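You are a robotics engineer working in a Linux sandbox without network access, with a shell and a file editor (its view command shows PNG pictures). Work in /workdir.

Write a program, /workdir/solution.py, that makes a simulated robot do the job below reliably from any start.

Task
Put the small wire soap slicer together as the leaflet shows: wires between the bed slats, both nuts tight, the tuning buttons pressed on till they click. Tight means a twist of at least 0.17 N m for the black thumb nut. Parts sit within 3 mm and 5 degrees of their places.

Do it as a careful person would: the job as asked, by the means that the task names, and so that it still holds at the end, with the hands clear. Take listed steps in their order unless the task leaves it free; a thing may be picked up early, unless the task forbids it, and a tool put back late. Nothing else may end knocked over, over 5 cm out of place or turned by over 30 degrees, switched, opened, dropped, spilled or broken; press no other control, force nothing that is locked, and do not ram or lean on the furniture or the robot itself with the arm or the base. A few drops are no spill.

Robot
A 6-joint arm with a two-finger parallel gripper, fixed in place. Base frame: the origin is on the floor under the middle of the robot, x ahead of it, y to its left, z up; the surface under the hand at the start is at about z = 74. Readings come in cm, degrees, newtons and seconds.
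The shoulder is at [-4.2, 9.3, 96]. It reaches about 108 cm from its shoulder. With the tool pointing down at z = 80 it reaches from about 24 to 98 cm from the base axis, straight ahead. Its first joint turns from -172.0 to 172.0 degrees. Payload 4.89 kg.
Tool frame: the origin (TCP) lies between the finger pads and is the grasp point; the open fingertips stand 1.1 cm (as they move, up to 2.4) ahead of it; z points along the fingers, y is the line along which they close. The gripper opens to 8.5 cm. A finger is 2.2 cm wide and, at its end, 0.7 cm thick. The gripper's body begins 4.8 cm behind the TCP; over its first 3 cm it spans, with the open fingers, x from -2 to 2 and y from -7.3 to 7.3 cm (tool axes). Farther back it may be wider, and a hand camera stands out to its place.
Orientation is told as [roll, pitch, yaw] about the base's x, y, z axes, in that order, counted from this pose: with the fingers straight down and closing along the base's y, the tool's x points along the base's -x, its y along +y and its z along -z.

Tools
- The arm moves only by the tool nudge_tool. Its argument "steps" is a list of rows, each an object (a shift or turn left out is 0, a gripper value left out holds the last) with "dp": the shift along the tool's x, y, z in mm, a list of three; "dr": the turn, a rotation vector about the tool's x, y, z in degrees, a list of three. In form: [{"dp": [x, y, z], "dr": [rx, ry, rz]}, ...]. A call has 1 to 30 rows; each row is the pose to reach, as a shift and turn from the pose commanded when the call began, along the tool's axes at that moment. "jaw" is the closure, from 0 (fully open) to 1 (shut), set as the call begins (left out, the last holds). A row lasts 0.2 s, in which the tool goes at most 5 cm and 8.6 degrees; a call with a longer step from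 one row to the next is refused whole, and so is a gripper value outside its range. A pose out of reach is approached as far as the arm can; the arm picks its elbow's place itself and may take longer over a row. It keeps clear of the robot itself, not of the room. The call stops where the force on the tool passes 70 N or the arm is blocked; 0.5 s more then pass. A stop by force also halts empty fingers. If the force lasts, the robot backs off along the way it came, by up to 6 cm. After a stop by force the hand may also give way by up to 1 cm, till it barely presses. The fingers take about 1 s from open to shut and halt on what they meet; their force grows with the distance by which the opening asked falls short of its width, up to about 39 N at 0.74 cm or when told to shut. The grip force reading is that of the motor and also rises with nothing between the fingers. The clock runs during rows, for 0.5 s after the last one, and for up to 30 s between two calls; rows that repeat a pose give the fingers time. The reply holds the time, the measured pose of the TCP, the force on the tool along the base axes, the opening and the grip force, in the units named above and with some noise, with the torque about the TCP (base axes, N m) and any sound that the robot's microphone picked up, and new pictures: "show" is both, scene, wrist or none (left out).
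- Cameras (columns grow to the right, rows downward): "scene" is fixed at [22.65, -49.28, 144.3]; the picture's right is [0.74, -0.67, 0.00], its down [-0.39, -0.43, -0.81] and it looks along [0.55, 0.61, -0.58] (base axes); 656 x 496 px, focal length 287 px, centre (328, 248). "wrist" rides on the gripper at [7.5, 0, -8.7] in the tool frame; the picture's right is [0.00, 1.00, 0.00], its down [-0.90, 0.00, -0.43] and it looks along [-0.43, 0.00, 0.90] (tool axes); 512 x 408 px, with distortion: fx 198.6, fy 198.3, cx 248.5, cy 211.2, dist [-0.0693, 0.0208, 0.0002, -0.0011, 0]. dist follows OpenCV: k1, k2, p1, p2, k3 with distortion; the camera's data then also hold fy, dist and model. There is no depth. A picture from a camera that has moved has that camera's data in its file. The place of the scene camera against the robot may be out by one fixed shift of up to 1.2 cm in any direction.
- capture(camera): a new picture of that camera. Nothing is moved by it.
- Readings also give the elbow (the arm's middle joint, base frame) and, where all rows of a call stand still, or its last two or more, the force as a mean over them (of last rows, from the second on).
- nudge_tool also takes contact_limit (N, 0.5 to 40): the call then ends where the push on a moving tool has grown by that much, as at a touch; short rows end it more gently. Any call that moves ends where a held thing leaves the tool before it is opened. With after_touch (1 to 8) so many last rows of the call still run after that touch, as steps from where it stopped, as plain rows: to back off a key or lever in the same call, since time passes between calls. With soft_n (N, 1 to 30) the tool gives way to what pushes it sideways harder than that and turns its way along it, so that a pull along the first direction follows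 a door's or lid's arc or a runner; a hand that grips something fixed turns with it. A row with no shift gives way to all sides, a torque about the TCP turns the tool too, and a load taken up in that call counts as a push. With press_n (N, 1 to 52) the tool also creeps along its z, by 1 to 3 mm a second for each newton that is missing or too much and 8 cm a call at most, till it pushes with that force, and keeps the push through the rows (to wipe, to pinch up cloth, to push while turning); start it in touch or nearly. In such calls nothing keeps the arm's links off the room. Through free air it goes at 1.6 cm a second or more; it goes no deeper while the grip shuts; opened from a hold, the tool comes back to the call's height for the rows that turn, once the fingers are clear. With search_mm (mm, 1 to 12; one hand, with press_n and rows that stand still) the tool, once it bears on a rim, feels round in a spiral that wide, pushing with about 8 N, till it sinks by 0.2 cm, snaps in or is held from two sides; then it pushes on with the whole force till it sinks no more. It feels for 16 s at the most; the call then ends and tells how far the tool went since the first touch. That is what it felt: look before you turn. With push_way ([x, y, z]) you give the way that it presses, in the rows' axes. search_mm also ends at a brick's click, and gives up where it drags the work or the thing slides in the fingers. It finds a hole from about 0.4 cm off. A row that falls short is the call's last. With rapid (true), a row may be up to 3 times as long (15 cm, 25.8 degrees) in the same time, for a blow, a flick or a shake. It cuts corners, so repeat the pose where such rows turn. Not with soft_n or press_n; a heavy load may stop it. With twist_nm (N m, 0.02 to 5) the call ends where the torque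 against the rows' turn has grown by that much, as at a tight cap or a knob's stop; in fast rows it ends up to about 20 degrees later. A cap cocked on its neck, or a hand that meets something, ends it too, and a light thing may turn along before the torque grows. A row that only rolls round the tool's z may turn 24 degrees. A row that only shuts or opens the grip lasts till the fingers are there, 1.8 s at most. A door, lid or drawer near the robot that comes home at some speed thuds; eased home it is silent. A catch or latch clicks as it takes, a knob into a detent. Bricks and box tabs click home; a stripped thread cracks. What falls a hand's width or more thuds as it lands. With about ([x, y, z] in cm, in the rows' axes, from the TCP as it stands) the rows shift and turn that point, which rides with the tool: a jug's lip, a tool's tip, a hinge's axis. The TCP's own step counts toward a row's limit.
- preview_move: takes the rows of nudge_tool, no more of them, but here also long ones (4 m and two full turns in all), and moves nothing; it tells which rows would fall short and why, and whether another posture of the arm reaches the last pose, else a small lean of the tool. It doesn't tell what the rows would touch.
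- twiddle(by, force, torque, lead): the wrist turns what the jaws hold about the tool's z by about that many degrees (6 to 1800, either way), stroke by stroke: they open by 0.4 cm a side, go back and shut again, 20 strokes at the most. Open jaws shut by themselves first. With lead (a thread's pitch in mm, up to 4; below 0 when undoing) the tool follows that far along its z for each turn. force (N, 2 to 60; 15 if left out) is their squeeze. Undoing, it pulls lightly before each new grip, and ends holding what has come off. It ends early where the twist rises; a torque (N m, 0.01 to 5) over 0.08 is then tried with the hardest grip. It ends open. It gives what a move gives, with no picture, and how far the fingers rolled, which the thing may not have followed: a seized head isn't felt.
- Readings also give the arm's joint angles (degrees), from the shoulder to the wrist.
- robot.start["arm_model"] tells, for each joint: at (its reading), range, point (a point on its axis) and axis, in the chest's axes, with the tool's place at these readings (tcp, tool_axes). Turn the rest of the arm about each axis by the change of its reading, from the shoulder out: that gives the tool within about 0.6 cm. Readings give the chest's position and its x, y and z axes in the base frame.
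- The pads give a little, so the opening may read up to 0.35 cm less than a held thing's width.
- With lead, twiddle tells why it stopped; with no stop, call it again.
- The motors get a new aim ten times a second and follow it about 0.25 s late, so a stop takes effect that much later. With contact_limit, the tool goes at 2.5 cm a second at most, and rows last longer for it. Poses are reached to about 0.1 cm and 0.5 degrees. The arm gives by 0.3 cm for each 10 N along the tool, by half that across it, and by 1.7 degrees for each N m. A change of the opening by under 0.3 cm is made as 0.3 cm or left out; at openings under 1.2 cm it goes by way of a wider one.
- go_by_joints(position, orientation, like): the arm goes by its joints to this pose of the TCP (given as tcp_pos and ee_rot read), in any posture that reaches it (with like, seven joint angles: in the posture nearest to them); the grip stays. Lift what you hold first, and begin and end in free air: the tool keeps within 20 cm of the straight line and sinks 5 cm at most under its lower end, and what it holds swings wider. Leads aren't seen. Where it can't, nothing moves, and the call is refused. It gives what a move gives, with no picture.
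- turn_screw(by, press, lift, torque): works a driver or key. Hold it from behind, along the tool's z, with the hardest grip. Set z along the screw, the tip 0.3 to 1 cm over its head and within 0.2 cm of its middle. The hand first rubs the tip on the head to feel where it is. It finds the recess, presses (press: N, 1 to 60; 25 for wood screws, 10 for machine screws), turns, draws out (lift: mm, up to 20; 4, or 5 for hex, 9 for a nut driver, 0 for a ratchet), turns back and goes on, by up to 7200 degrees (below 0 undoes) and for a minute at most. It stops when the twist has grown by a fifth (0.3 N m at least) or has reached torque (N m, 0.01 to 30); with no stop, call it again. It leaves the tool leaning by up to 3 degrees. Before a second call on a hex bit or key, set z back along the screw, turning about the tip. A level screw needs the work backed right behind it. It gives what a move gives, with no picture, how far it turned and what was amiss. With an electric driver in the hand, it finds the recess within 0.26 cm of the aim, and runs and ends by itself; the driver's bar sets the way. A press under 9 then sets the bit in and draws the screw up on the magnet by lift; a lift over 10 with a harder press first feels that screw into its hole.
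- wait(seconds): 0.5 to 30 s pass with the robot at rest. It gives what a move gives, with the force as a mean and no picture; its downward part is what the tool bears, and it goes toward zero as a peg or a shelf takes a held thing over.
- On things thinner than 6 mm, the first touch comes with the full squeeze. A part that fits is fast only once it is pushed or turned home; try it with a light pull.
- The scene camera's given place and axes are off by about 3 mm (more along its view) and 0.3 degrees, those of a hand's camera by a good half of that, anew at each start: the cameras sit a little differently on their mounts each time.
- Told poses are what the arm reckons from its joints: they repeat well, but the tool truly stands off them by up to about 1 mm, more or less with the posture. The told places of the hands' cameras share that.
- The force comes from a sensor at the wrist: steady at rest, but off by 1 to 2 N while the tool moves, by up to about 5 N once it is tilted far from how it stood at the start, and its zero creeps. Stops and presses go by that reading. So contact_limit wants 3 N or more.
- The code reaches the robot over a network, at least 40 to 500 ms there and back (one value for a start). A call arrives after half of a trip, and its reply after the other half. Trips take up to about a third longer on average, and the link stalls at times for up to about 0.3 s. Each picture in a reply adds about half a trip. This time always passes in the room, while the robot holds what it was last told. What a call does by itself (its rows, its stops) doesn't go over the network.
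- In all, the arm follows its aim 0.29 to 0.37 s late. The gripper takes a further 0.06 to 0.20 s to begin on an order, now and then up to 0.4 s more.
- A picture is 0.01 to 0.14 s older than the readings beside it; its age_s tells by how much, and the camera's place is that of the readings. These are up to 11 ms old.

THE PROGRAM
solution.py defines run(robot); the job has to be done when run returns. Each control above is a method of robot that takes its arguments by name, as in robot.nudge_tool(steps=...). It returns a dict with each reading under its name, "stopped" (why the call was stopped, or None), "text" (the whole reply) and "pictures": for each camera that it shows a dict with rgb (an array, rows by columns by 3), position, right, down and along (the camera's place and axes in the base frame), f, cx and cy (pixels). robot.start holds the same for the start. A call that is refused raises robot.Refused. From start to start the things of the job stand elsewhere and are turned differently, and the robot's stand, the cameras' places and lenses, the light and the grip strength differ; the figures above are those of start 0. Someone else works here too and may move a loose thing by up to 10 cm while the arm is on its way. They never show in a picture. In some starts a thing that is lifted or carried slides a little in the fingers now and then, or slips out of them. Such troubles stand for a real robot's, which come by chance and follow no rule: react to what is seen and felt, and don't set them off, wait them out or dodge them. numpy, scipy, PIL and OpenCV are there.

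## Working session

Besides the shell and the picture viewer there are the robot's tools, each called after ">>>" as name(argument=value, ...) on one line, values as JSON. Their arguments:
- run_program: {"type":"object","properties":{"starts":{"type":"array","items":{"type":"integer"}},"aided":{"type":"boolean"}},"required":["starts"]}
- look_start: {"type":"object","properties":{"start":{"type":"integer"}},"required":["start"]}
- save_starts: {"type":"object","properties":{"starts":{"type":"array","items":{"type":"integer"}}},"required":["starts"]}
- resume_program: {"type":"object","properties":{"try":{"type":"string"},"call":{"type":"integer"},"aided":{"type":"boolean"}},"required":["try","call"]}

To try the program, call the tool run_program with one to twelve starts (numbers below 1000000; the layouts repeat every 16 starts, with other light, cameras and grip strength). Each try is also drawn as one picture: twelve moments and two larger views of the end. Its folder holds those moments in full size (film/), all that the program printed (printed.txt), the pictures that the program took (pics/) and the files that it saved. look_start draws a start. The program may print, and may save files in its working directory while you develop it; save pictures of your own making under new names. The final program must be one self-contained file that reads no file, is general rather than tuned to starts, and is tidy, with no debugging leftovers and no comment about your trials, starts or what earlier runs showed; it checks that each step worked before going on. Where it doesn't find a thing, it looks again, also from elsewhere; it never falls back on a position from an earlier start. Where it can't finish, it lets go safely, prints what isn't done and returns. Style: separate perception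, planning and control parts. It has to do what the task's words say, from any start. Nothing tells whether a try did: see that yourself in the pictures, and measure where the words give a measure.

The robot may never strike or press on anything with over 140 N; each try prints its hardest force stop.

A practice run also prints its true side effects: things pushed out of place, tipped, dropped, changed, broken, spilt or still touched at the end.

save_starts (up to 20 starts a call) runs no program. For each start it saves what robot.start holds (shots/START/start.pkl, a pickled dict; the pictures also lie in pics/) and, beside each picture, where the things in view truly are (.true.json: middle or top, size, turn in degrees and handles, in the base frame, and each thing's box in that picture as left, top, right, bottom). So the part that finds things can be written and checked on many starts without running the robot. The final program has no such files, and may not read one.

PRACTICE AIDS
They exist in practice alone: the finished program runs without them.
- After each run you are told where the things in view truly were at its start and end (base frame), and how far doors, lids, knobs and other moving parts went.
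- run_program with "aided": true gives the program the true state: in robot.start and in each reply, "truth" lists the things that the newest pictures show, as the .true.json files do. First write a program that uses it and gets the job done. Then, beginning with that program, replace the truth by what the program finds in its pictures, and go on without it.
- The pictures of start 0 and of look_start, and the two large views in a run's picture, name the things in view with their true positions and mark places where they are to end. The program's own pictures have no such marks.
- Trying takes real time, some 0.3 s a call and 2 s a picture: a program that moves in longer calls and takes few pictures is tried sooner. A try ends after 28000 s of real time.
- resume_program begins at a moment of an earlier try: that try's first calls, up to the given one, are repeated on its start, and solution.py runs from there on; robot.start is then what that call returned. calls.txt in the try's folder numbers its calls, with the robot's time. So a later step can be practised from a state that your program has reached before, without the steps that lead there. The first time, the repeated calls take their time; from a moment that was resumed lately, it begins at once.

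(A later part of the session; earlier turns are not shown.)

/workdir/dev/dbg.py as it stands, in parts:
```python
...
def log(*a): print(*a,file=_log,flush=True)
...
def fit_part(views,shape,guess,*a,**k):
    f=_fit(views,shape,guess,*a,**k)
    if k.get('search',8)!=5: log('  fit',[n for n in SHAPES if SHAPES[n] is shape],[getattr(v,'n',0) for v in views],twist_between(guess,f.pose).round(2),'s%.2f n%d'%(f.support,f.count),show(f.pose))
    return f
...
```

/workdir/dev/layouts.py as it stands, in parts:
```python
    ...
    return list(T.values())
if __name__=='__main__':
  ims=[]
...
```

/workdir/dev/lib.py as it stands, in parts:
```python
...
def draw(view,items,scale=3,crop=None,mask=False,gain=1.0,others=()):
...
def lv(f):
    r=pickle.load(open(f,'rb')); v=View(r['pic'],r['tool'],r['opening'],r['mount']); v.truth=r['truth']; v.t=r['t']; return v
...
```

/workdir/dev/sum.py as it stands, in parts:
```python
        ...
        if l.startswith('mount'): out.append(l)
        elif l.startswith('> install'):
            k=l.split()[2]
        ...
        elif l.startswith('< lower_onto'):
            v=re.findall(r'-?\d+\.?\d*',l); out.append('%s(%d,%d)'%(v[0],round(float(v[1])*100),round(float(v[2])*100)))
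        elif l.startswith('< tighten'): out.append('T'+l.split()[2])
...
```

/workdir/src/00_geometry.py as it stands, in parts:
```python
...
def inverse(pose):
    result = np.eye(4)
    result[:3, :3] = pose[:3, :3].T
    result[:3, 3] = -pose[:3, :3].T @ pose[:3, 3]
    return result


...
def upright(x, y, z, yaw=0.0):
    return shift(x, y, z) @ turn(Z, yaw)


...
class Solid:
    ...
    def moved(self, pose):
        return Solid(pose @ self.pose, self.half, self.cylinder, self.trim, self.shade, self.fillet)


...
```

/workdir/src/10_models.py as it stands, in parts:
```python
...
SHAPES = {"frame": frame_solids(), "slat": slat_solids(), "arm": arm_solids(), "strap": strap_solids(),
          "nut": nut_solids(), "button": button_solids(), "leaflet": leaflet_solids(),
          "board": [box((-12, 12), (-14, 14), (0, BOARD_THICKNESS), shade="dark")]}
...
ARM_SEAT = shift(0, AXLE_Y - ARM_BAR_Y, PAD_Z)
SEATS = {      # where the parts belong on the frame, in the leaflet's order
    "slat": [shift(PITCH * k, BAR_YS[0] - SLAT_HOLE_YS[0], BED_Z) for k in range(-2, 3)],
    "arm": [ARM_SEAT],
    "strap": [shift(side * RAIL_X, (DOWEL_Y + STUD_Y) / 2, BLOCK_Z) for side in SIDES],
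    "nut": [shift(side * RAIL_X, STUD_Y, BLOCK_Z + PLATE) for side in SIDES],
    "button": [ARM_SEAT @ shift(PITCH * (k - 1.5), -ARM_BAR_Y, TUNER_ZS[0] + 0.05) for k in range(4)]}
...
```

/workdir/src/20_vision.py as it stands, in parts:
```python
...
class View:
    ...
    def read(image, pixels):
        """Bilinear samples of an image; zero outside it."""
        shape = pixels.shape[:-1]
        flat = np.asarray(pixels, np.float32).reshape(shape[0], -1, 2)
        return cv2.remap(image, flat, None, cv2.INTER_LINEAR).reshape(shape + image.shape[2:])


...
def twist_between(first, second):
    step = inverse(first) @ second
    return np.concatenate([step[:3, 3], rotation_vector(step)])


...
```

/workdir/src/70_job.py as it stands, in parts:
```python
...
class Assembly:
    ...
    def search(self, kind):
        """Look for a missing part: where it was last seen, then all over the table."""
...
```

```bash
cd /workdir && ls runs/022_start32 | grep -v pkl; head -c 1500 runs/022_start32/printed.txt; grep -n "^mount" -A3 runs/022_start*/log.txt; cat dev/mont.py; cat > dev/t1.py <<'E'
exec(open('/workdir/dev/lib.py').read())
ims=[]
for n,fr,nut in((35,upright(52.06,44.57,73.62,161.6),upright(58.91,31.96,80.56,143.9)),(36,upright(52.06,44.57,73.62,161.6),None),(38,upright(52.15,44.76,73.59,161.5),upright(38.93,38.43,80.56,90.2))):
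    v=lv('runs/022_start32/v%03d.pkl'%n)
    o=[s.moved(fr@se) for k in('slat','arm','strap') for se in SEATS[k] for s in SHAPES[k]]
    if nut is not None: o+=[s.moved(nut) for s in SHAPES['nut']]
    ims.append(draw(v,[(SHAPES['frame'],fr)],scale=2,others=o))
cv2.imwrite('/tmp/a.png',np.vstack([np.hstack(ims[:2]),np.hstack([ims[2],ims[2]*0])]))
E
python dev/t1.py
```

```text
calls.txt
film
film.png
log.txt
pics
printed.txt
solution.py
NOT SEATED nut
the nut is not on its stud
a nut is not where it was
stopped on the way: stopped in row 21: the force on the tool passed its limit at 70 N (the readings are from after the stop); the commanded pose is now the measured one
stopped on the way: stopped in row 6: the force on the tool passed its limit at 141 N (the readings are from after the stop); the commanded pose is now the measured one
stopped on the way: stopped in row 5: the force on the tool passed its limit at 138 N (the readings are from after the stop); the commanded pose is now the measured one
stopped on the way: stopped in row 6: the force on the tool passed its limit at 139 N (the readings are from after the stop); the commanded pose is now the measured one
Traceback (most recent call last):
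  File "solution.py", line 1665, in run
    def run(robot): _run(_Proxy(robot))
                    ~~~~^^^^^^^^^^^^^^^
  File "solution.py", line 1603, in run
    Assembly(robot).assemble()
    ~~~~~~~~~~~~~~~~~~~~~~~~^^
  File "solution.py", line 1598, in assemble
    self.install(kind, seat)
    ~~~~~~~~~~~~^^^^^^^^^^^^
  File "solution.py", line 1651, in g
    try: r=f(self,*a,**k)
           ~^^^^^^^^^^^^^
  File "solution.py", line 1591, in install
    raise Unreachable(f"a {kind} could not beruns/022_start32/log.txt:25:mount [-0.04 -0.13  0.08 -0.09  0.22  0.17] missing []
runs/022_start32/log.txt-26-    frame [52.02 44.56 73.60|161.8 0.0]
runs/022_start32/log.txt-27-    leaflet [75.95 61.42 73.62|-44.8 0.0]
runs/022_start32/log.txt-28-    board [73.65 22.53 73.59|134.9 0.0]
--
runs/022_start35/log.txt:25:mount [ 0.05 -0.02  0.08 -0.07  0.14  0.07] missing []
runs/022_start35/log.txt-26-    frame [55.28 62.88 73.90|50.9 0.1]
runs/022_start35/log.txt-27-    leaflet [73.69 86.65 73.91|-56.0 0.0]
runs/022_start35/log.txt-28-    board [78.12 39.37 73.90|133.4 0.0]
--
runs/022_start46/log.txt:24:mount [-0.04  0.03 -0.02 -0.13  0.13  0.08] missing []
runs/022_start46/log.txt-25-    frame [56.25 69.01 74.07|40.9 0.1]
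runs/022_start46/log.txt-26-    board [77.27 47.35 74.07|135.0 0.1]
runs/022_start46/log.txt-27-    leaflet [78.24 92.29 74.07|-34.2 0.0]
import sys,cv2,numpy as np
def mont(files,out,cols=2,scale=2,crop=None,rot=False,gain=1.0):
    ims=[]
    for f in files:
        im=cv2.imread(f) if isinstance(f,str) else f
        if crop: im=im[crop[1]:crop[3],crop[0]:crop[2]]
        if rot: im=im[::-1,::-1]
        im=np.clip(im.astype(float)*gain,0,255).astype(np.uint8)
        ims.append(cv2.resize(im,None,fx=scale,fy=scale,interpolation=cv2.INTER_CUBIC))
    h=max(i.shape[0] for i in ims); w=max(i.shape[1] for i in ims); rows=-(-len(ims)//cols)
    M=np.zeros((h*rows,w*cols,3),np.uint8)
    for i,im in enumerate(ims): M[(i//cols)*h:(i//cols)*h+im.shape[0],(i%cols)*w:(i%cols)*w+im.shape[1]]=im
    cv2.imwrite(out,M)
```

View /tmp/a.png

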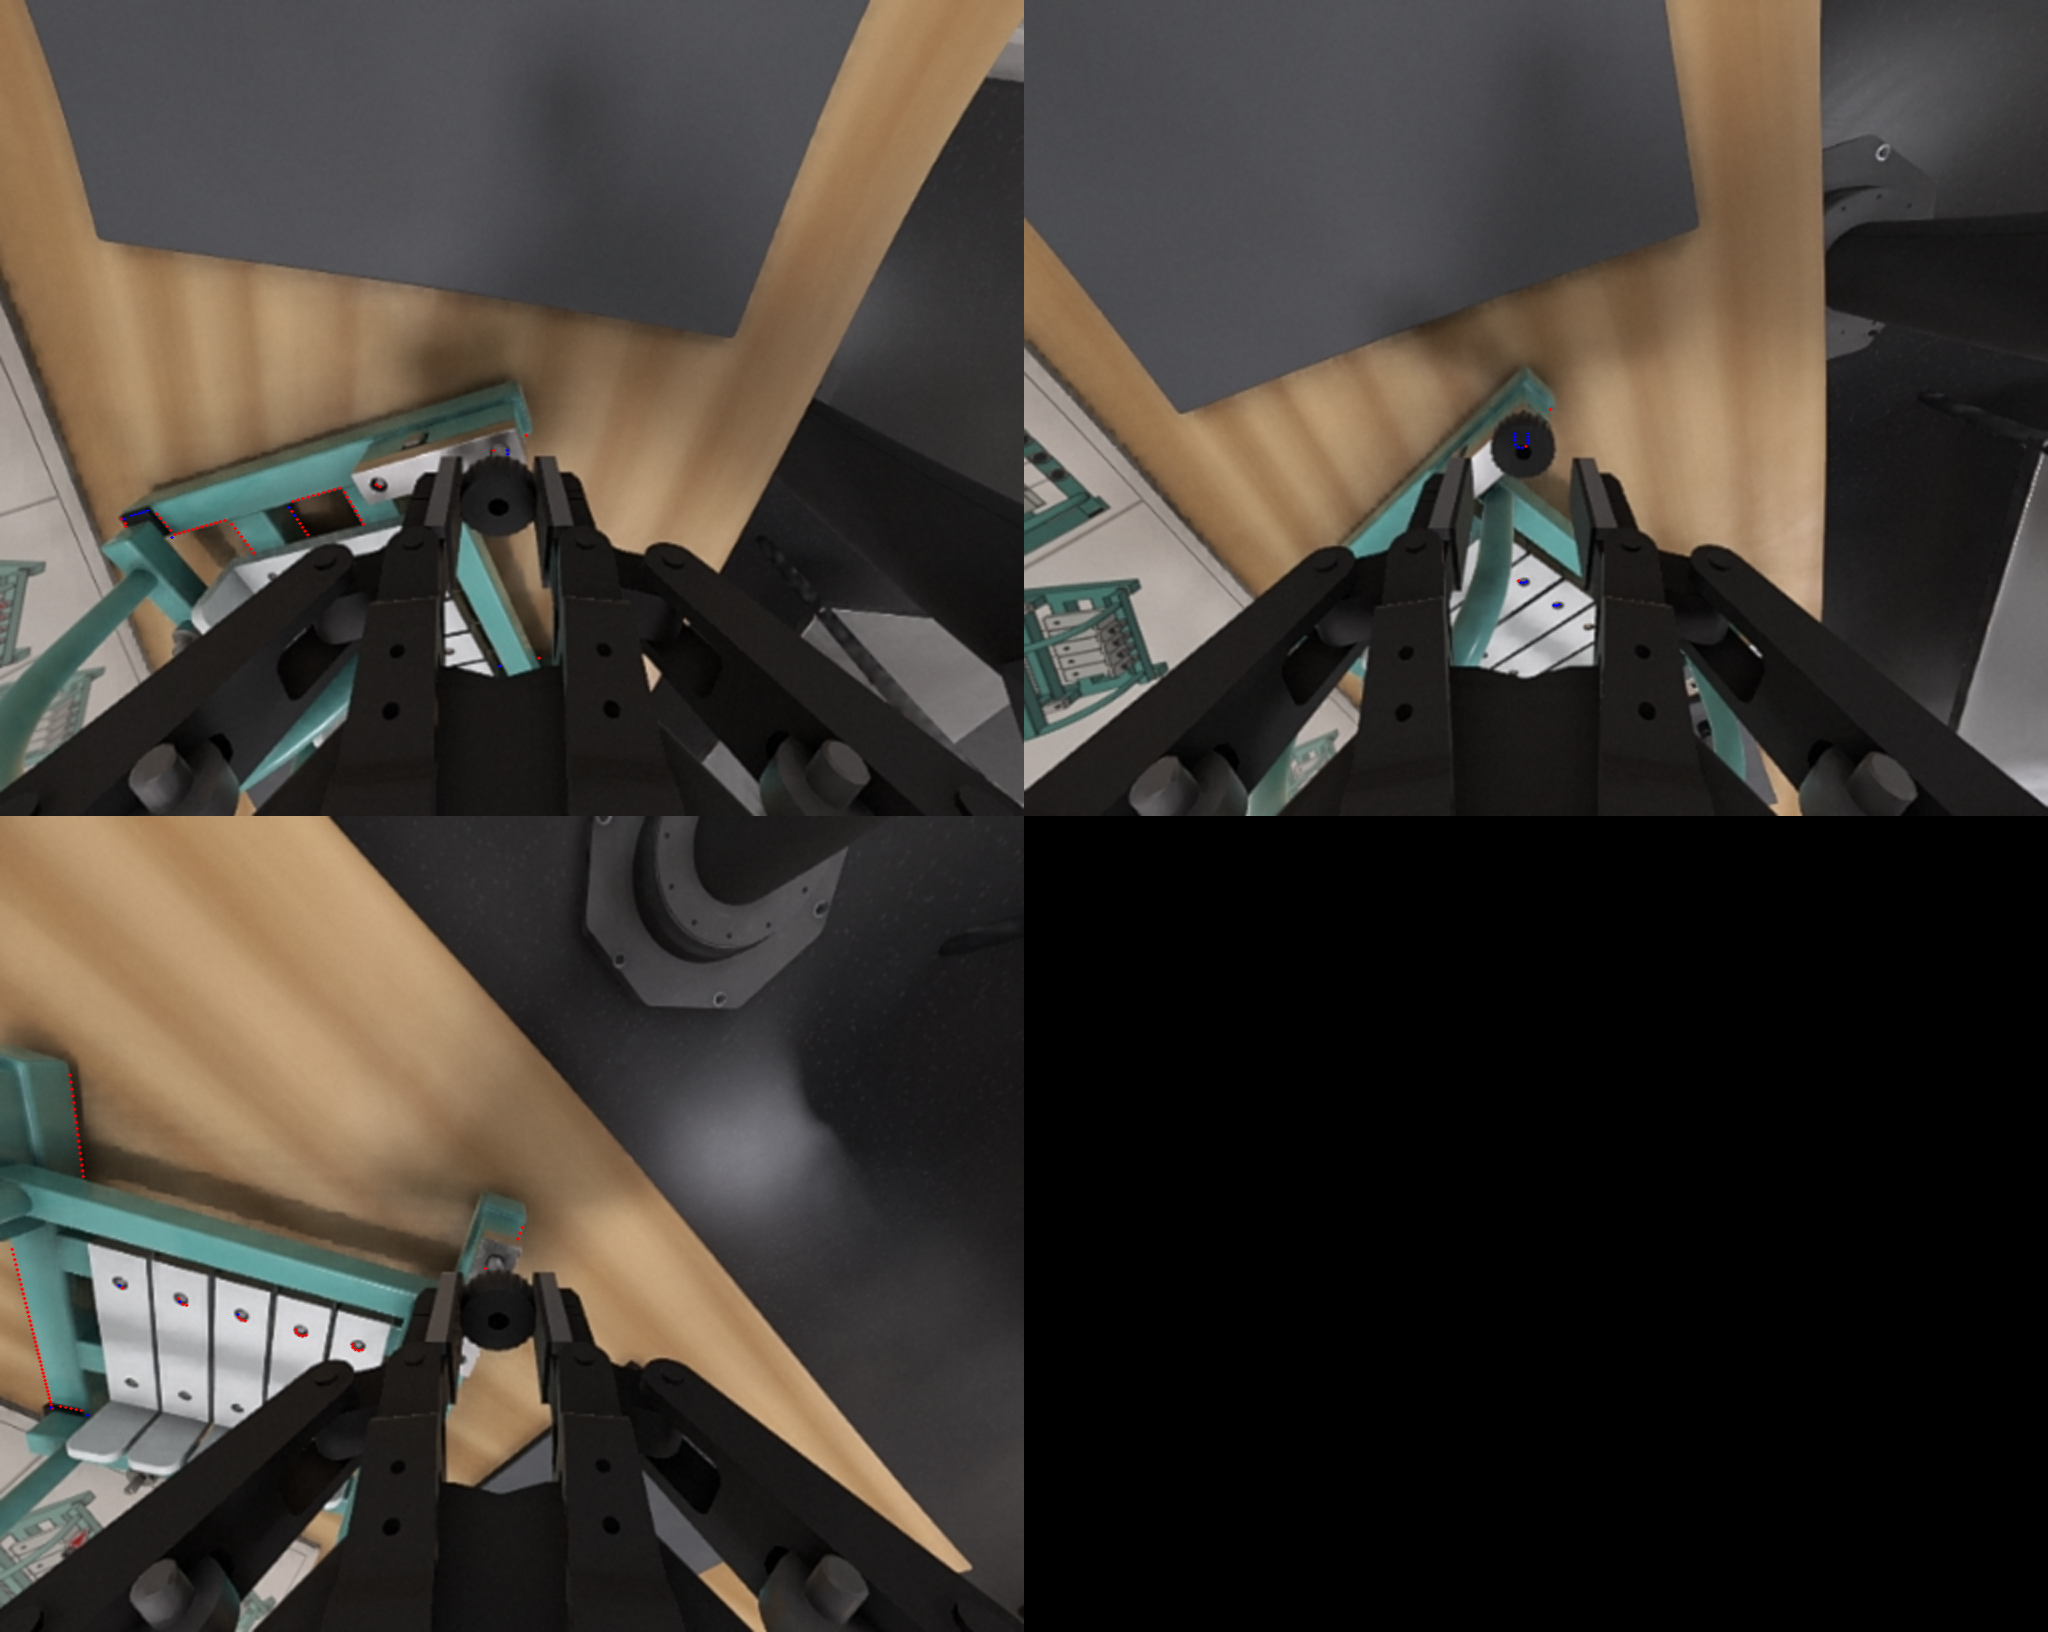

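```bash
cd /workdir && cat > dev/tcomp.py <<'E'
exec(open('/workdir/dev/lib.py').read())
import re
def P(s):
    v=[float(x) for x in re.findall(r'-?\d+\.?\d*',s)]; return upright(*v[:4])
def events(d):
    order=[(k,s) for k in SEATS for s in SEATS[k]]; n=-1; rel=False; held=None; ev=[]
    for l in open(d+'/log.txt'):
        if l.startswith('> install'): n+=1; rel=False
        elif l.startswith('> release'): rel=True
        elif l.startswith('> mount'): rel=False
        elif l.startswith('> draw'): ev=[]
        elif l.startswith('  fit') and n>=0:
            k=l.split("'")[1]; vs=eval(re.search(r"\] (\[[\d, ]+\])",l)[1]); pose=P(l[l.rindex('['):])
            if k=='frame' or (k=='arm' and order[n][0]=='button'):
                ev.append((vs[0],order[:n+rel],None if rel else held,pose if k=='frame' else pose@inverse(ARM_SEAT),order[n],rel))
            else: held=(k,pose)
    return ev
if __name__=='__main__':
  for d in sys.argv[1:]:
    ev=events(d); est=ev[1][3]; ref=est; print(d)
    for n,seated,held,pose,(kind,seat),rel in ev[1:]:
        v=lv(d+'/v%03d.pkl'%n); o=[s.moved(held[1]) for s in SHAPES[held[0]]] if held else []
        out=[]
        for kinds in ((),('slat','strap','nut'),('slat','strap','nut','arm','button')):
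            sh=SHAPES['frame']+[s.moved(se) for k,se in seated if k in kinds for s in SHAPES[k]]
            oo=o+[s.moved(ref@se) for k,se in seated if k not in kinds for s in SHAPES[k]]
            f=fit_part([v],sh,ref,(0.3,0.3,0.04,0.05,0.05,1.5),oo)
            e=(inverse(ref)@f.pose@seat-seat)[:3,3]
            out.append('%5.2f %5.2f %5.2f s%.2f n%4d'%(e[0],e[1],twist_between(ref,f.pose)[5],f.support,f.count))
        print('%3d %-6s %s  '%(n,kind,'R' if rel else ' '),' | '.join(out))
E
python dev/tcomp.py runs/022_start32 runs/022_start46 runs/022_start35
```

```text
runs/022_start32
 11 slat   R    0.00  0.00 -0.03 s0.90 n 339 |  0.01  0.02 -0.04 s0.93 n 524 |  0.01  0.02 -0.04 s0.93 n 524
 13 slat       -0.01 -0.01 -0.03 s0.89 n 258 | -0.01 -0.01 -0.04 s0.87 n 304 | -0.01 -0.01 -0.04 s0.87 n 304
 14 slat   R    0.01 -0.00  0.03 s0.92 n 349 |  0.01  0.02 -0.03 s0.90 n 646 |  0.01  0.02 -0.03 s0.90 n 646
 16 slat        0.05  0.02  0.04 s0.82 n 247 |  0.04  0.03  0.01 s0.79 n 525 |  0.04  0.03  0.01 s0.79 n 525
 17 slat   R    0.02  0.02  0.00 s0.86 n 294 |  0.02  0.05 -0.01 s0.79 n 746 |  0.02  0.05 -0.01 s0.79 n 746
 19 slat        0.10  0.08  0.14 s0.82 n 176 |  0.02  0.08  0.08 s0.83 n 578 |  0.02  0.08  0.08 s0.83 n 578
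 20 slat   R    0.01  0.02 -0.07 s0.85 n 215 |  0.04  0.06  0.05 s0.82 n 824 |  0.04  0.06  0.05 s0.82 n 824
 22 slat       -0.03  0.08 -0.35 s0.79 n 177 |  0.03  0.06 -0.04 s0.73 n 759 |  0.03  0.06 -0.04 s0.73 n 759
 23 slat   R    0.08  0.05  0.11 s0.80 n 203 |  0.03  0.06 -0.02 s0.76 n 970 |  0.03  0.06 -0.02 s0.76 n 970
 25 arm        -0.05  0.02 -0.11 s0.89 n 169 |  0.04  0.07 -0.03 s0.85 n 693 |  0.04  0.07 -0.03 s0.85 n 693
 26 arm        -0.08  0.02 -0.04 s0.89 n 174 |  0.00  0.07 -0.04 s0.83 n 720 |  0.00  0.07 -0.04 s0.83 n 720
 27 arm    R   -0.02  0.02  0.02 s0.88 n 254 |  0.00  0.07 -0.03 s0.87 n 840 | -0.02  0.06 -0.02 s0.77 n1329
 29 strap       0.02  0.01  0.06 s0.84 n 161 |  0.03  0.05  0.03 s0.91 n 343 |  0.04  0.04  0.01 s0.86 n 439
 30 strap  R    0.03 -0.00  0.04 s0.88 n 254 |  0.02  0.07 -0.01 s0.87 n 562 |  0.02  0.05 -0.03 s0.80 n 725
 32 strap       0.01  0.06 -0.03 s0.84 n 131 |  0.02  0.05 -0.05 s0.92 n 343 |  0.01  0.02 -0.06 s0.89 n 439
 33 strap  R   -0.06 -0.05  0.19 s0.91 n 185 | -0.04  0.05  0.19 s0.89 n 572 | -0.04  0.05  0.19 s0.84 n 716
 35 nut         0.01  0.05 -0.17 s0.80 n  70 | -0.07  0.07  0.09 s0.76 n 327 | -0.08  0.09 -0.13 s0.78 n 428
 36 nut    R    0.13 -0.27  0.68 s1.00 n   8 |  0.06  0.11 -0.25 s0.86 n 337 |  0.05  0.11 -0.24 s0.83 n 383
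 38 nut         0.01 -0.25 -0.30 s0.97 n  75 |  0.05  0.04 -0.32 s0.86 n 657 |  0.05  0.03 -0.35 s0.86 n 759
runs/022_start46
 10 slat       -0.00 -0.00  0.03 s0.93 n 507 | -0.00 -0.00  0.03 s0.93 n 507 | -0.00 -0.00  0.03 s0.93 n 507
 12 slat        0.02  0.02  0.14 s0.78 n 174 |  0.02  0.02  0.14 s0.78 n 174 |  0.02  0.02  0.14 s0.78 n 174
 13 slat   R   -0.02  0.01  0.06 s0.79 n 244 | -0.00  0.03  0.07 s0.85 n 422 | -0.00  0.03  0.07 s0.85 n 422
 18 slat        0.01  0.01  0.09 s0.88 n 293 |  0.02  0.02  0.10 s0.91 n 471 |  0.02  0.02  0.10 s0.91 n 471
 19 slat   R    0.01  0.03  0.09 s0.87 n 353 |  0.01  0.03  0.10 s0.82 n 718 |  0.01  0.03  0.10 s0.82 n 718
 21 slat       -0.00  0.02  0.07 s0.85 n 240 | -0.01  0.02  0.07 s0.82 n 518 | -0.01  0.02  0.07 s0.82 n 518
 22 slat   R   -0.01  0.04  0.10 s0.86 n 287 | -0.01  0.02  0.06 s0.80 n 776 | -0.01  0.02  0.06 s0.80 n 776
 24 slat       -0.05  0.02 -0.05 s0.84 n 165 |  0.01  0.03  0.03 s0.85 n 572 |  0.01  0.03  0.03 s0.85 n 572
 25 slat   R   -0.03  0.01 -0.02 s0.81 n 204 |  0.01  0.02  0.04 s0.79 n 817 |  0.01  0.02  0.04 s0.79 n 817
 27 slat       -0.03  0.04  0.08 s0.84 n 175 |  0.00  0.04  0.03 s0.76 n 725 |  0.00  0.04  0.03 s0.76 n 725
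 28 slat   R   -0.08  0.01 -0.04 s0.89 n 203 | -0.02  0.04  0.03 s0.72 n1006 | -0.02  0.04  0.03 s0.72 n1006
 30 arm         0.05 -0.04  0.02 s0.87 n 129 |  0.01 -0.01 -0.01 s0.84 n 649 |  0.01 -0.01 -0.01 s0.84 n 649
 31 arm         0.06 -0.01 -0.01 s0.87 n 127 |  0.02  0.00  0.04 s0.83 n 670 |  0.02  0.00  0.04 s0.83 n 670
 32 arm    R    0.03 -0.01  0.15 s0.91 n 223 |  0.00  0.00  0.07 s0.85 n 802 |  0.01 -0.00  0.08 s0.85 n1238
 34 strap       0.00 -0.01  0.09 s0.90 n 134 |  0.02 -0.05  0.15 s0.94 n 284 |  0.02 -0.02  0.08 s0.93 n 371
 35 strap  R    0.02  0.06  0.04 s0.93 n 230 | -0.03  0.05  0.13 s0.88 n 498 | -0.04  0.05  0.10 s0.84 n 643
 37 strap      -0.03  0.05  0.00 s0.92 n  97 | -0.03  0.01  0.02 s0.95 n 283 | -0.04 -0.01 -0.02 s0.92 n 367
 38 strap  R   -0.05 -0.01  0.11 s0.96 n 140 | -0.03  0.04  0.10 s0.90 n 470 | -0.02  0.03  0.06 s0.83 n 606
 40 nut         0.02 -0.00 -0.03 s0.87 n  70 | -0.12 -0.02  0.47 s0.88 n 269 | -0.11 -0.02  0.42 s0.89 n 382
 41 nut    R   -0.06  0.13  0.12 s0.74 n  11 | -0.06 -0.01  0.05 s0.96 n 296 | -0.06 -0.01  0.05 s0.94 n 327
 43 nut        -0.12 -0.00  0.12 s0.79 n 102 | -0.05  0.01  0.19 s0.88 n 640 | -0.05  0.01  0.20 s0.80 n 837
 44 nut    R   -0.18  0.14  0.50 s0.90 n 103 | -0.09  0.04  0.22 s0.83 n 607 | -0.09  0.04  0.24 s0.82 n 768
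 46 button     -0.01  0.02  0.24 s0.89 n 169 |  0.01  0.01  0.23 s0.85 n 681 |  0.02  0.00  0.27 s0.78 n 894
 47 button R   -0.02 -0.02  0.24 s0.89 n 190 | -0.00 -0.01  0.28 s0.80 n 814 |  0.03 -0.02  0.32 s0.79 n1211
 49 button      0.04 -0.06  0.19 s0.84 n  99 |  0.02  0.02  0.28 s0.82 n 832 |  0.03  0.02  0.32 s0.78 n1064
 50 button R    0.00 -0.09  0.22 s0.85 n 138 | -0.00  0.01  0.28 s0.80 n 788 |  0.02 -0.00  0.34 s0.78 n1160
 52 button     -0.00 -0.02  0.08 s0.84 n 146 |  0.04  0.03  0.25 s0.85 n 868 |  0.05  0.02  0.34 s0.83 n1119
 53 button R    0.03 -0.11  0.19 s0.84 n 121 |  0.03 -0.00  0.29 s0.83 n 729 |  0.05 -0.02  0.38 s0.82 n1131
 55 button     -0.04 -0.01  0.22 s0.85 n 125 |  0.02  0.04  0.33 s0.84 n 738 |  0.03  0.02  0.40 s0.83 n1079
 56 button R   -0.04 -0.01  0.18 s0.88 n 147 |  0.04  0.05  0.26 s0.86 n 755 |  0.06  0.03  0.39 s0.86 n1128
runs/022_start35
 10 slat       -0.01 -0.00  0.05 s0.93 n 498 | -0.01 -0.00  0.05 s0.93 n 498 | -0.01 -0.00  0.05 s0.93 n 498
 13 slat        0.01 -0.01  0.20 s0.78 n 171 |  0.01 -0.01  0.20 s0.78 n 171 |  0.01 -0.01  0.20 s0.78 n 171
 14 slat   R    0.01  0.01  0.17 s0.80 n 238 |  0.00 -0.01  0.03 s0.84 n 421 |  0.00 -0.01  0.03 s0.84 n 421
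 16 slat       -0.01  0.02  0.09 s0.85 n 293 | -0.01  0.01  0.07 s0.87 n 482 | -0.01  0.01  0.07 s0.87 n 482
 17 slat   R   -0.01  0.01  0.08 s0.85 n 354 | -0.00 -0.01  0.03 s0.82 n 720 | -0.00 -0.01  0.03 s0.82 n 720
 22 slat        0.00  0.02  0.10 s0.86 n 242 |  0.02  0.00  0.08 s0.83 n 550 |  0.02  0.00  0.08 s0.83 n 550
 23 slat   R    0.00  0.02  0.08 s0.87 n 278 |  0.01  0.02  0.09 s0.80 n 736 |  0.01  0.02  0.09 s0.80 n 736
 25 slat       -0.06 -0.02 -0.09 s0.84 n 169 |  0.02 -0.01  0.02 s0.79 n 601 |  0.02 -0.01  0.02 s0.79 n 601
 26 slat       -0.06  0.01 -0.07 s0.82 n 169 |  0.02  0.02  0.03 s0.81 n 601 |  0.02  0.02  0.03 s0.81 n 601
 27 slat   R   -0.05  0.01 -0.01 s0.84 n 217 |  0.01  0.03  0.14 s0.81 n 844 |  0.01  0.03  0.14 s0.81 n 844
 29 slat       -0.04  0.02  0.08 s0.85 n 179 |  0.00  0.03  0.13 s0.81 n 785 |  0.00  0.03  0.13 s0.81 n 785
 30 slat   R   -0.10 -0.01 -0.09 s0.88 n 197 |  0.00  0.04  0.13 s0.78 n 969 |  0.00  0.04  0.13 s0.78 n 969
 32 arm         0.03 -0.03  0.10 s0.88 n 146 | -0.00  0.01  0.09 s0.83 n 676 | -0.00  0.01  0.09 s0.83 n 676
 33 arm         0.05 -0.03  0.08 s0.87 n 162 |  0.01 -0.01  0.13 s0.82 n 707 |  0.01 -0.01  0.13 s0.82 n 707
 34 arm         0.05 -0.04  0.02 s0.87 n 155 |  0.02  0.01  0.13 s0.81 n 695 |  0.02  0.01  0.13 s0.81 n 695
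 35 arm    R   -0.00 -0.02  0.11 s0.87 n 245 | -0.03 -0.01  0.14 s0.83 n 825 | -0.02 -0.01  0.11 s0.82 n1305
 38 strap      -0.01  0.01 -0.00 s0.94 n 139 |  0.01 -0.04  0.09 s0.95 n 311 |  0.00 -0.03  0.10 s0.92 n 404
 39 strap       0.01 -0.01  0.03 s0.88 n 138 |  0.02 -0.02  0.09 s0.95 n 310 |  0.03 -0.02  0.09 s0.93 n 403
 40 strap      -0.00 -0.01  0.06 s0.87 n 135 |  0.01 -0.03  0.14 s0.95 n 307 |  0.02 -0.04  0.12 s0.92 n 400
 41 strap  R    0.01 -0.04  0.08 s0.89 n 226 | -0.00  0.02  0.05 s0.86 n 513 |  0.00  0.00  0.05 s0.80 n 655
 43 strap       0.00  0.00 -0.04 s0.95 n 109 |  0.01 -0.05 -0.05 s0.95 n 298 |  0.01 -0.05 -0.02 s0.92 n 374
 44 strap  R   -0.02 -0.02 -0.03 s0.93 n 196 | -0.01  0.02  0.06 s0.87 n 506 | -0.01 -0.01  0.02 s0.81 n 638
 46 nut        -0.03 -0.08  0.14 s0.86 n  69 | -0.06  0.07  0.04 s0.86 n 278 | -0.05  0.03  0.12 s0.85 n 350
 47 nut    R    0.16 -0.10 -1.02 s0.76 n  49 | -0.05 -0.02  0.20 s0.92 n 388 | -0.05 -0.02  0.21 s0.89 n 423
 49 nut        -0.16 -0.02  0.22 s0.83 n 101 | -0.07 -0.00  0.26 s0.86 n 607 | -0.07 -0.00  0.25 s0.81 n 791
 50 nut    R   -0.28  0.08  0.59 s0.89 n  89 | -0.18  0.05  0.39 s0.85 n 591 | -0.18  0.05  0.39 s0.80 n 695
 52 button     -0.00 -0.01  0.38 s0.90 n 162 |  0.01 -0.03  0.45 s0.90 n 624 | -0.01 -0.04  0.46 s0.86 n 853
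 53 button     -0.00 -0.02  0.37 s0.91 n 164 |  0.01 -0.02  0.45 s0.91 n 628 | -0.02 -0.03  0.43 s0.87 n 852
 54 button R   -0.03 -0.03  0.39 s0.86 n 189 | -0.03 -0.01  0.44 s0.88 n 786 | -0.05 -0.02  0.45 s0.88 n1085
 56 button     -0.00 -0.08  0.36 s0.77 n 131 |  0.00 -0.01  0.46 s0.88 n 727 | -0.01 -0.02  0.44 s0.85 n1020
 57 button R   -0.03 -0.12  0.29 s0.82 n 148 | -0.01 -0.05  0.45 s0.84 n 868 | -0.01 -0.05  0.48 s0.85 n1130
 59 button     -0.10  0.00  0.27 s0.88 n  97 |  0.00  0.01  0.48 s0.88 n 748 | -0.01  0.01  0.44 s0.85 n1069
 60 button R   -0.04 -0.10  0.19 s0.87 n 134 | -0.01 -0.00  0.49 s0.86 n 793 | -0.02 -0.02  0.49 s0.85 n1148
 62 button     -0.06 -0.02  0.29 s0.86 n 126 |  0.01  0.03  0.48 s0.86 n 739 | -0.01  0.02  0.41 s0.83 n1084
 63 button R   -0.07 -0.04  0.36 s0.87 n 146 |  0.01  0.03  0.52 s0.84 n 759 | -0.01  0.02  0.49 s0.84 n1132
```

```bash
cd /workdir && for d in runs/021* runs/022*; do echo $d; grep -A5 "> screw_down" $d/log.txt | grep -v "go_by\|screw_down\|^--" | cut -c1-80; done
```

```text
runs/021_start43
    #136 262s nudge10 {'twist_nm': 0.1, 'jaw': 1.0} z8.28 F[-0.2  1.5 -0.5] Tz-0
    #137 264s nudge2 {'jaw': 0.61} z8.28 F[-0.2  1.  -0.7] Tz-0.04 w3.33 g0 
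> tighten
    #139 267s nudge3 {'jaw': 1.0} z8.19 F[0.2 0.4 0.2] Tz-0.01 w2.43 g45 
    #273 526s nudge10 {'twist_nm': 0.1, 'jaw': 1.0} z8.47 F[-0.5  0.3 -0.2] Tz-0
    #274 527s nudge2 {'jaw': 0.61} z8.45 F[ 0.   0.6 -0.4] Tz-0.05 w3.33 g0 
> tighten
    #276 530s nudge3 {'jaw': 1.0} z8.25 F[ 0.2 -0.1  0. ] Tz-0.01 w2.40 g44 
runs/022_start32
    #150 368s nudge8  z7.81 F[-3.   2.7  0.2] Tz0.00 w2.49 g31 
    #151 369s nudge1  z7.81 F[-2.   2.7 -4.6] Tz0.00 w2.49 g31 
    #152 370s nudge1  z7.81 F[-2.9  2.5  0.3] Tz-0.01 w2.49 g31 
    #153 374s nudge15 {'jaw': 0.61} z7.81 F[ 0.4 -0.2 -0.3] Tz-0.02 w3.37 g0 
    #227 610s nudge8  z7.97 F[0.4 0.4 2.7] Tz0.00 w2.40 g31 
    #228 612s nudge1  z8.04 F[ 0.2  0.3 -0.2] Tz0.00 w2.40 g30 
    #229 613s nudge1  z7.96 F[-0.2 -0.1  2.4] Tz-0.01 w2.40 g31 
    #230 617s nudge15 {'jaw': 0.61} z7.75 F[-0.1  0.1  0.2] Tz0.00 w3.32 g0 
runs/022_start35
    #178 427s nudge8  z8.01 F[ 0.6 -3.1  1.1] Tz0.05 w2.40 g22 
    #179 429s nudge1  z8.01 F[ 1.8 -1.9 -2.8] Tz0.02 w2.40 g23 
    #180 430s nudge1  z8.00 F[ 0.7 -3.   1.4] Tz0.01 w2.40 g23 
    #181 434s nudge16 {'jaw': 0.61} z8.08 F[0.1 0.3 0.3] Tz0.00 w3.32 g0 
    #249 681s nudge8  z8.07 F[ 1.1 -2.8  0.6] Tz0.04 w2.48 g22 
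    #250 682s nudge1  z8.07 F[ 1.4 -3.1 -2.4] Tz0.02 w2.48 g23 
    #251 684s nudge1  z8.07 F[ 0.4 -3.7  0.6] Tz0.03 w2.48 g23 
    #252 688s nudge16 {'jaw': 0.61} z8.03 F[-0.1  0.2  0.3] Tz0.01 w3.27 g0 
runs/022_start46
    #153 358s nudge8  z8.23 F[-3.8 -3.3  0.5] Tz0.04 w2.48 g29 
    #154 359s nudge1  z8.23 F[-3.1 -2.3 -3.2] Tz0.04 w2.48 g29 
    #155 360s nudge1  z8.23 F[-4.  -3.4  1.1] Tz0.04 w2.48 g28 
    #156 364s nudge16 {'jaw': 0.61} z8.21 F[ 0.4 -0.2 -0.4] Tz0.00 w3.28 g0 
    #230 592s nudge8  z8.16 F[-2.3 -2.8  0.5] Tz0.04 w2.48 g29 
    #231 593s nudge1  z8.17 F[-1.6 -2.5 -2.3] Tz0.04 w2.48 g29 
    #232 594s nudge1  z8.16 F[-2.7 -4.   0.9] Tz0.01 w2.48 g29 
    #233 598s nudge15 {'jaw': 0.61} z8.23 F[ 0.5 -0.4  0.1] Tz0.01 w3.28 g0 
```

```bash
cd /workdir && awk '/install arm/{c=1} /install nut/{c=0} c' runs/022_start35/log.txt | cut -c1-130 | sed -n '10,75p'; awk '/install arm/{c=1} /install strap/{c=0} c' runs/022_start32/log.txt | cut -c1-130 | sed -n '10,32p'
```

```text
    #111 276s nudge3  z15.62 F[ 0.4 -0.5 -3.6] Tz-0.01 w1.57 g23 
> lower_onto [0.00 -1.70 2.60|0.0 0.0]
    #112 281s nudge20  z18.31 F[ 0.4  0.3 -3.2] Tz0.01 w1.57 g23 
    #113 283s nudge1 {'show': 'wrist'} z18.33 F[ 0.2  0.1 -3.1] Tz0.01 w1.57 g23 
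  fit ['arm'] [32] [ 0.07  0.06 -0.02 -0.1   0.18 -0.09] s0.82 n418 [56.52 61.76 79.91|52.2 0.3]
  fit ['frame'] [32] [ 0.13 -0.04  0.01  0.    0.    0.24] s0.88 n142 [55.28 62.84 73.91|52.4 0.0]
    #114 284s go_by  z18.06 F[ 0.4  0.3 -3.3] Tz0.00 w1.57 g23 
    #115 288s nudge15 {'contact_limit': 5} z15.95 F[ 0.3 -1.3 -2.5] Tz-0.03 w1.57 g23 ["stopped in row 12: the force on the tool c
< lower_onto 1.02 [ 0.01 -0.01  1.02  0.    0.26 -0.14]
    #116 289s go_by  z16.73 F[ 0.1 -0.1 -4.2] Tz-0.02 w1.57 g23 
> lower_onto [0.00 -1.70 2.60|0.0 0.0]
    #117 291s nudge4  z18.28 F[ 0.6 -0.3 -4.2] Tz-0.01 w1.57 g23 
    #118 292s nudge1 {'show': 'wrist'} z18.28 F[ 0.5 -0.2 -4. ] Tz-0.01 w1.57 g22 
  fit ['arm'] [33] [ 0.01 -0.01 -0.04  0.13 -0.16  0.09] s0.85 n419 [56.64 61.86 79.82|52.4 0.2]
  fit ['frame'] [33] [ 0.01  0.03  0.01  0.    0.   -0.08] s0.87 n154 [55.27 62.86 73.91|52.4 0.0]
    #119 294s go_by  z18.03 F[ 0.7 -0.2 -3.9] Tz-0.02 w1.57 g22 
    #120 297s nudge15 {'contact_limit': 5} z15.95 F[ 0.8 -1.6 -2. ] Tz0.01 w1.57 g23 ["stopped in row 13: the force on the tool ch
< lower_onto 0.98 [ 0.02 -0.05  0.98  0.13  0.1   0.03]
    #121 299s go_by  z16.76 F[ 0.3 -0.2 -4.2] Tz-0.02 w1.57 g23 
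> lower_onto [0.00 -1.70 2.60|0.0 0.0]
    #122 301s nudge4  z18.32 F[ 0.4 -0.2 -3.6] Tz-0.03 w1.57 g22 
    #123 302s nudge1 {'show': 'wrist'} z18.31 F[ 0.2 -0.2 -3.7] Tz-0.03 w1.57 g23 
  fit ['arm'] [34] [ 0.04  0.04  0.05  0.04 -0.15  0.02] s0.87 n418 [56.56 61.91 79.90|52.4 0.3]
  fit ['frame'] [34] [ 0.01 -0.03  0.03  0.01  0.   -0.04] s0.86 n155 [55.29 62.86 73.93|52.3 0.0]
    #124 304s go_by  z18.05 F[ 0.4  0.4 -3.4] Tz-0.01 w1.57 g23 
    #125 308s nudge15 {'contact_limit': 5} z14.98 F[-1.2  1.  -0.1] Tz0.03 w1.57 g23 
< lower_onto 0.03 [ 0.01  0.02  0.03  0.26 -0.15  0.08]
> release
    #126 310s nudge3 {'jaw': 0.53} z14.84 F[0.  0.4 0.7] Tz0.00 w4.05 g0 
    #127 311s nudge3  z18.36 F[0.5 0.2 0.2] Tz-0.02 w4.05 g0 
    #128 313s nudge1 {'show': 'wrist'} z18.34 F[0.3 0.1 0.1] Tz-0.02 w4.05 g0 
  fit ['frame'] [35] [-0.06  0.03  0.01  0.    0.    0.09] s0.87 n244 [55.23 62.82 73.91|52.4 0.0]
  fit ['arm'] [35] [ 0.01 -0.09  0.06 -0.41  0.12 -0.02] s0.89 n431 [56.66 61.74 76.57|52.4 0.4]
> install strap [-10.40 7.30 4.00|0.0 0.0]
> mount strap[68.09 29.05 74.60|117.0 11.3] [-10.40 7.30 4.00|0.0 0.0]
> pick strap[68.09 29.05 74.60|117.0 11.3] [-10.40 7.30 4.00|0.0 0.0]
    #129 317s nudge14 {'jaw': 0.69} z10.19 F[-0.4 -0.7  1.6] Tz0.00 w2.65 g0 
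    #130 319s nudge1 {'show': 'wrist'} z10.20 F[-0.6 -0.5  1.8] Tz-0.01 w2.65 g0 
    #131 321s nudge6 {'jaw': 0.69} z7.11 F[-0.4 -0.1  1.8] Tz-0.01 w2.65 g0 
    #132 322s nudge1 {'show': 'wrist'} z7.11 F[-0.2 -0.2  1.9] Tz0.00 w2.65 g0 
  fit ['strap'] [36, 37] [ 0.03 -0.1  -0.02 -0.04 -1.4  -0.06] s0.89 n216 [68.17 29.13 74.59|117.2 11.5]
    #133 324s nudge3  z4.64 F[-0.2 -0.6  1.6] Tz0.01 w2.65 g0 
    #134 326s nudge5 {'contact_limit': 6} z2.74 F[-0.5 -0.2  1.6] Tz-0.01 w2.65 g0 
    #135 328s nudge3 {'jaw': 1.0} z2.67 F[-0.6 -0.3  1.7] Tz0.00 w1.59 g23 
    #136 330s nudge3  z5.09 F[ 0.  -0.3  0.6] Tz-0.02 w1.59 g23 
> lower_onto [-10.40 7.30 4.00|0.0 0.0]
    #137 336s nudge20  z8.90 F[0. 0. 1.] Tz0.00 w1.59 g23 
    #138 337s nudge1 {'show': 'wrist'} z8.90 F[0.1 0.  0.8] Tz0.01 w1.59 g23 
  fit ['strap'] [38] [ 0.06  0.06 -0.01 -0.65  0.06  0.13] s1.00 n58 [43.12 59.15 80.30|52.7 0.7]
  fit ['frame'] [38] [-0.01  0.02  0.02 -0.01 -0.01 -0.13] s0.93 n139 [55.22 62.83 73.92|52.3 0.0]
    #139 339s go_by  z8.68 F[-0.2  0.1  0.6] Tz-0.02 w1.59 g23 
    #140 341s nudge10 {'contact_limit': 5} z7.19 F[ 1.1 -0.2 -0.1] Tz0.00 w1.59 g23 ["stopped in row 8: the force on the tool chan
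< lower_onto 0.64 [-0.01 -0.07  0.64  0.02  0.07 -0.06]
    #141 343s go_by  z8.03 F[0.4 0.  0. ] Tz-0.03 w1.59 g23 
> lower_onto [-10.40 7.30 4.00|0.0 0.0]
    #142 344s nudge3  z8.95 F[ 0.3 -0.2 -0.1] Tz-0.03 w1.59 g22 
    #143 346s nudge1 {'show': 'wrist'} z8.95 F[ 0.2 -0.1  0. ] Tz-0.03 w1.59 g23 
  fit ['strap'] [39] [ 0.04 -0.01  0.01 -0.06  0.04  0.05] s1.00 n62 [43.12 59.11 80.33|52.3 0.1]
  fit ['frame'] [39] [ 0.03 -0.02  0.04 -0.01 -0.01  0.05] s0.89 n136 [55.25 62.84 73.94|52.3 0.0]
    #144 347s go_by  z8.64 F[ 0.3 -0.4  0.6] Tz-0.01 w1.59 g22 
    #145 349s nudge10 {'contact_limit': 5} z7.96 F[0.6 0.2 1.2] Tz0.00 w1.59 g22 ["stopped in row 6: the force on the tool changed
< lower_onto 1.4 [ 0.01  0.04  1.4  -0.04  0.12 -0.06]
    #146 351s go_by  z8.71 F[0.1 0.2 0.1] Tz-0.02 w1.59 g23 
> lower_onto [-10.40 7.30 4.00|0.0 0.0]
    #147 352s nudge3  z8.97 F[ 0.1 -0.1 -0.1] Tz-0.01 w1.59 g23 
    #148 354s nudge1 {'show': 'wrist'} z8.96 F[ 0.2 -0.1 -0. ] Tz0.00 w1.59 g23 
    #98 248s nudge3  z15.31 F[-0.3 -0.2 -4.6] Tz-0.03 w1.56 g31 
> lower_onto [0.00 -1.70 2.60|0.0 0.0]
    #99 254s nudge24  z19.95 F[ 0.   0.2 -4.2] Tz-0.03 w1.56 g31 
    #100 256s nudge4  z17.96 F[ 0.2  0.  -4.4] Tz-0.01 w1.56 g31 
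    #101 257s nudge1 {'show': 'wrist'} z17.98 F[ 0.2 -0.1 -4.2] Tz0.00 w1.56 g31 
  fit ['arm'] [25] [-0.02  0.09 -0.01  0.01 -0.12 -0.02] s0.92 n432 [52.43 46.08 79.58|161.9 0.1]
  fit ['frame'] [25] [-0.16 -0.05  0.02 -0.   -0.   -0.22] s0.91 n174 [52.08 44.53 73.63|161.7 0.0]
    #102 259s go_by  z17.69 F[-0.1 -0.1 -4.3] Tz-0.01 w1.56 g31 
    #103 262s nudge15 {'contact_limit': 5} z15.75 F[-0.2  1.2 -3.9] Tz0.03 w1.56 g30 ["stopped in row 12: the force on the tool ch
< lower_onto 1.13 [ 0.05 -0.04  1.13 -0.19 -0.19  0.28]
    #104 263s go_by  z16.51 F[ 0.   0.  -4.8] Tz-0.03 w1.56 g31 
> lower_onto [0.00 -1.70 2.60|0.0 0.0]
    #105 265s nudge4  z17.99 F[-0.1 -0.2 -4.7] Tz-0.03 w1.56 g31 
    #106 267s nudge1 {'show': 'wrist'} z17.99 F[ 0.  -0.1 -4.6] Tz-0.04 w1.56 g31 
  fit ['arm'] [26] [-0.06  0.04  0.01  0.17  0.15 -0.04] s0.91 n431 [52.66 46.14 79.61|161.8 0.1]
  fit ['frame'] [26] [-0.03 -0.03  0.04  0.   -0.    0.  ] s0.91 n163 [52.12 44.55 73.64|161.7 0.0]
    #107 268s go_by  z17.75 F[ 0.1 -0.2 -4.5] Tz-0.04 w1.56 g31 
    #108 272s nudge15 {'contact_limit': 5} z14.60 F[-1.3 -1.2  0.7] Tz0.05 w1.56 g30 
< lower_onto -0.02 [ 0.04 -0.02 -0.02  0.08  0.06  0.13]
> release
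    #109 274s nudge3 {'jaw': 0.53} z14.52 F[-0.  -0.3  0. ] Tz-0.01 w4.00 g0 
    #110 276s nudge3  z17.99 F[ 0.2  0.1 -0.4] Tz-0.02 w4.00 g0 
    #111 277s nudge1 {'show': 'wrist'} z17.98 F[ 0.1  0.1 -0.4] Tz-0.02 w4.00 g0 
```

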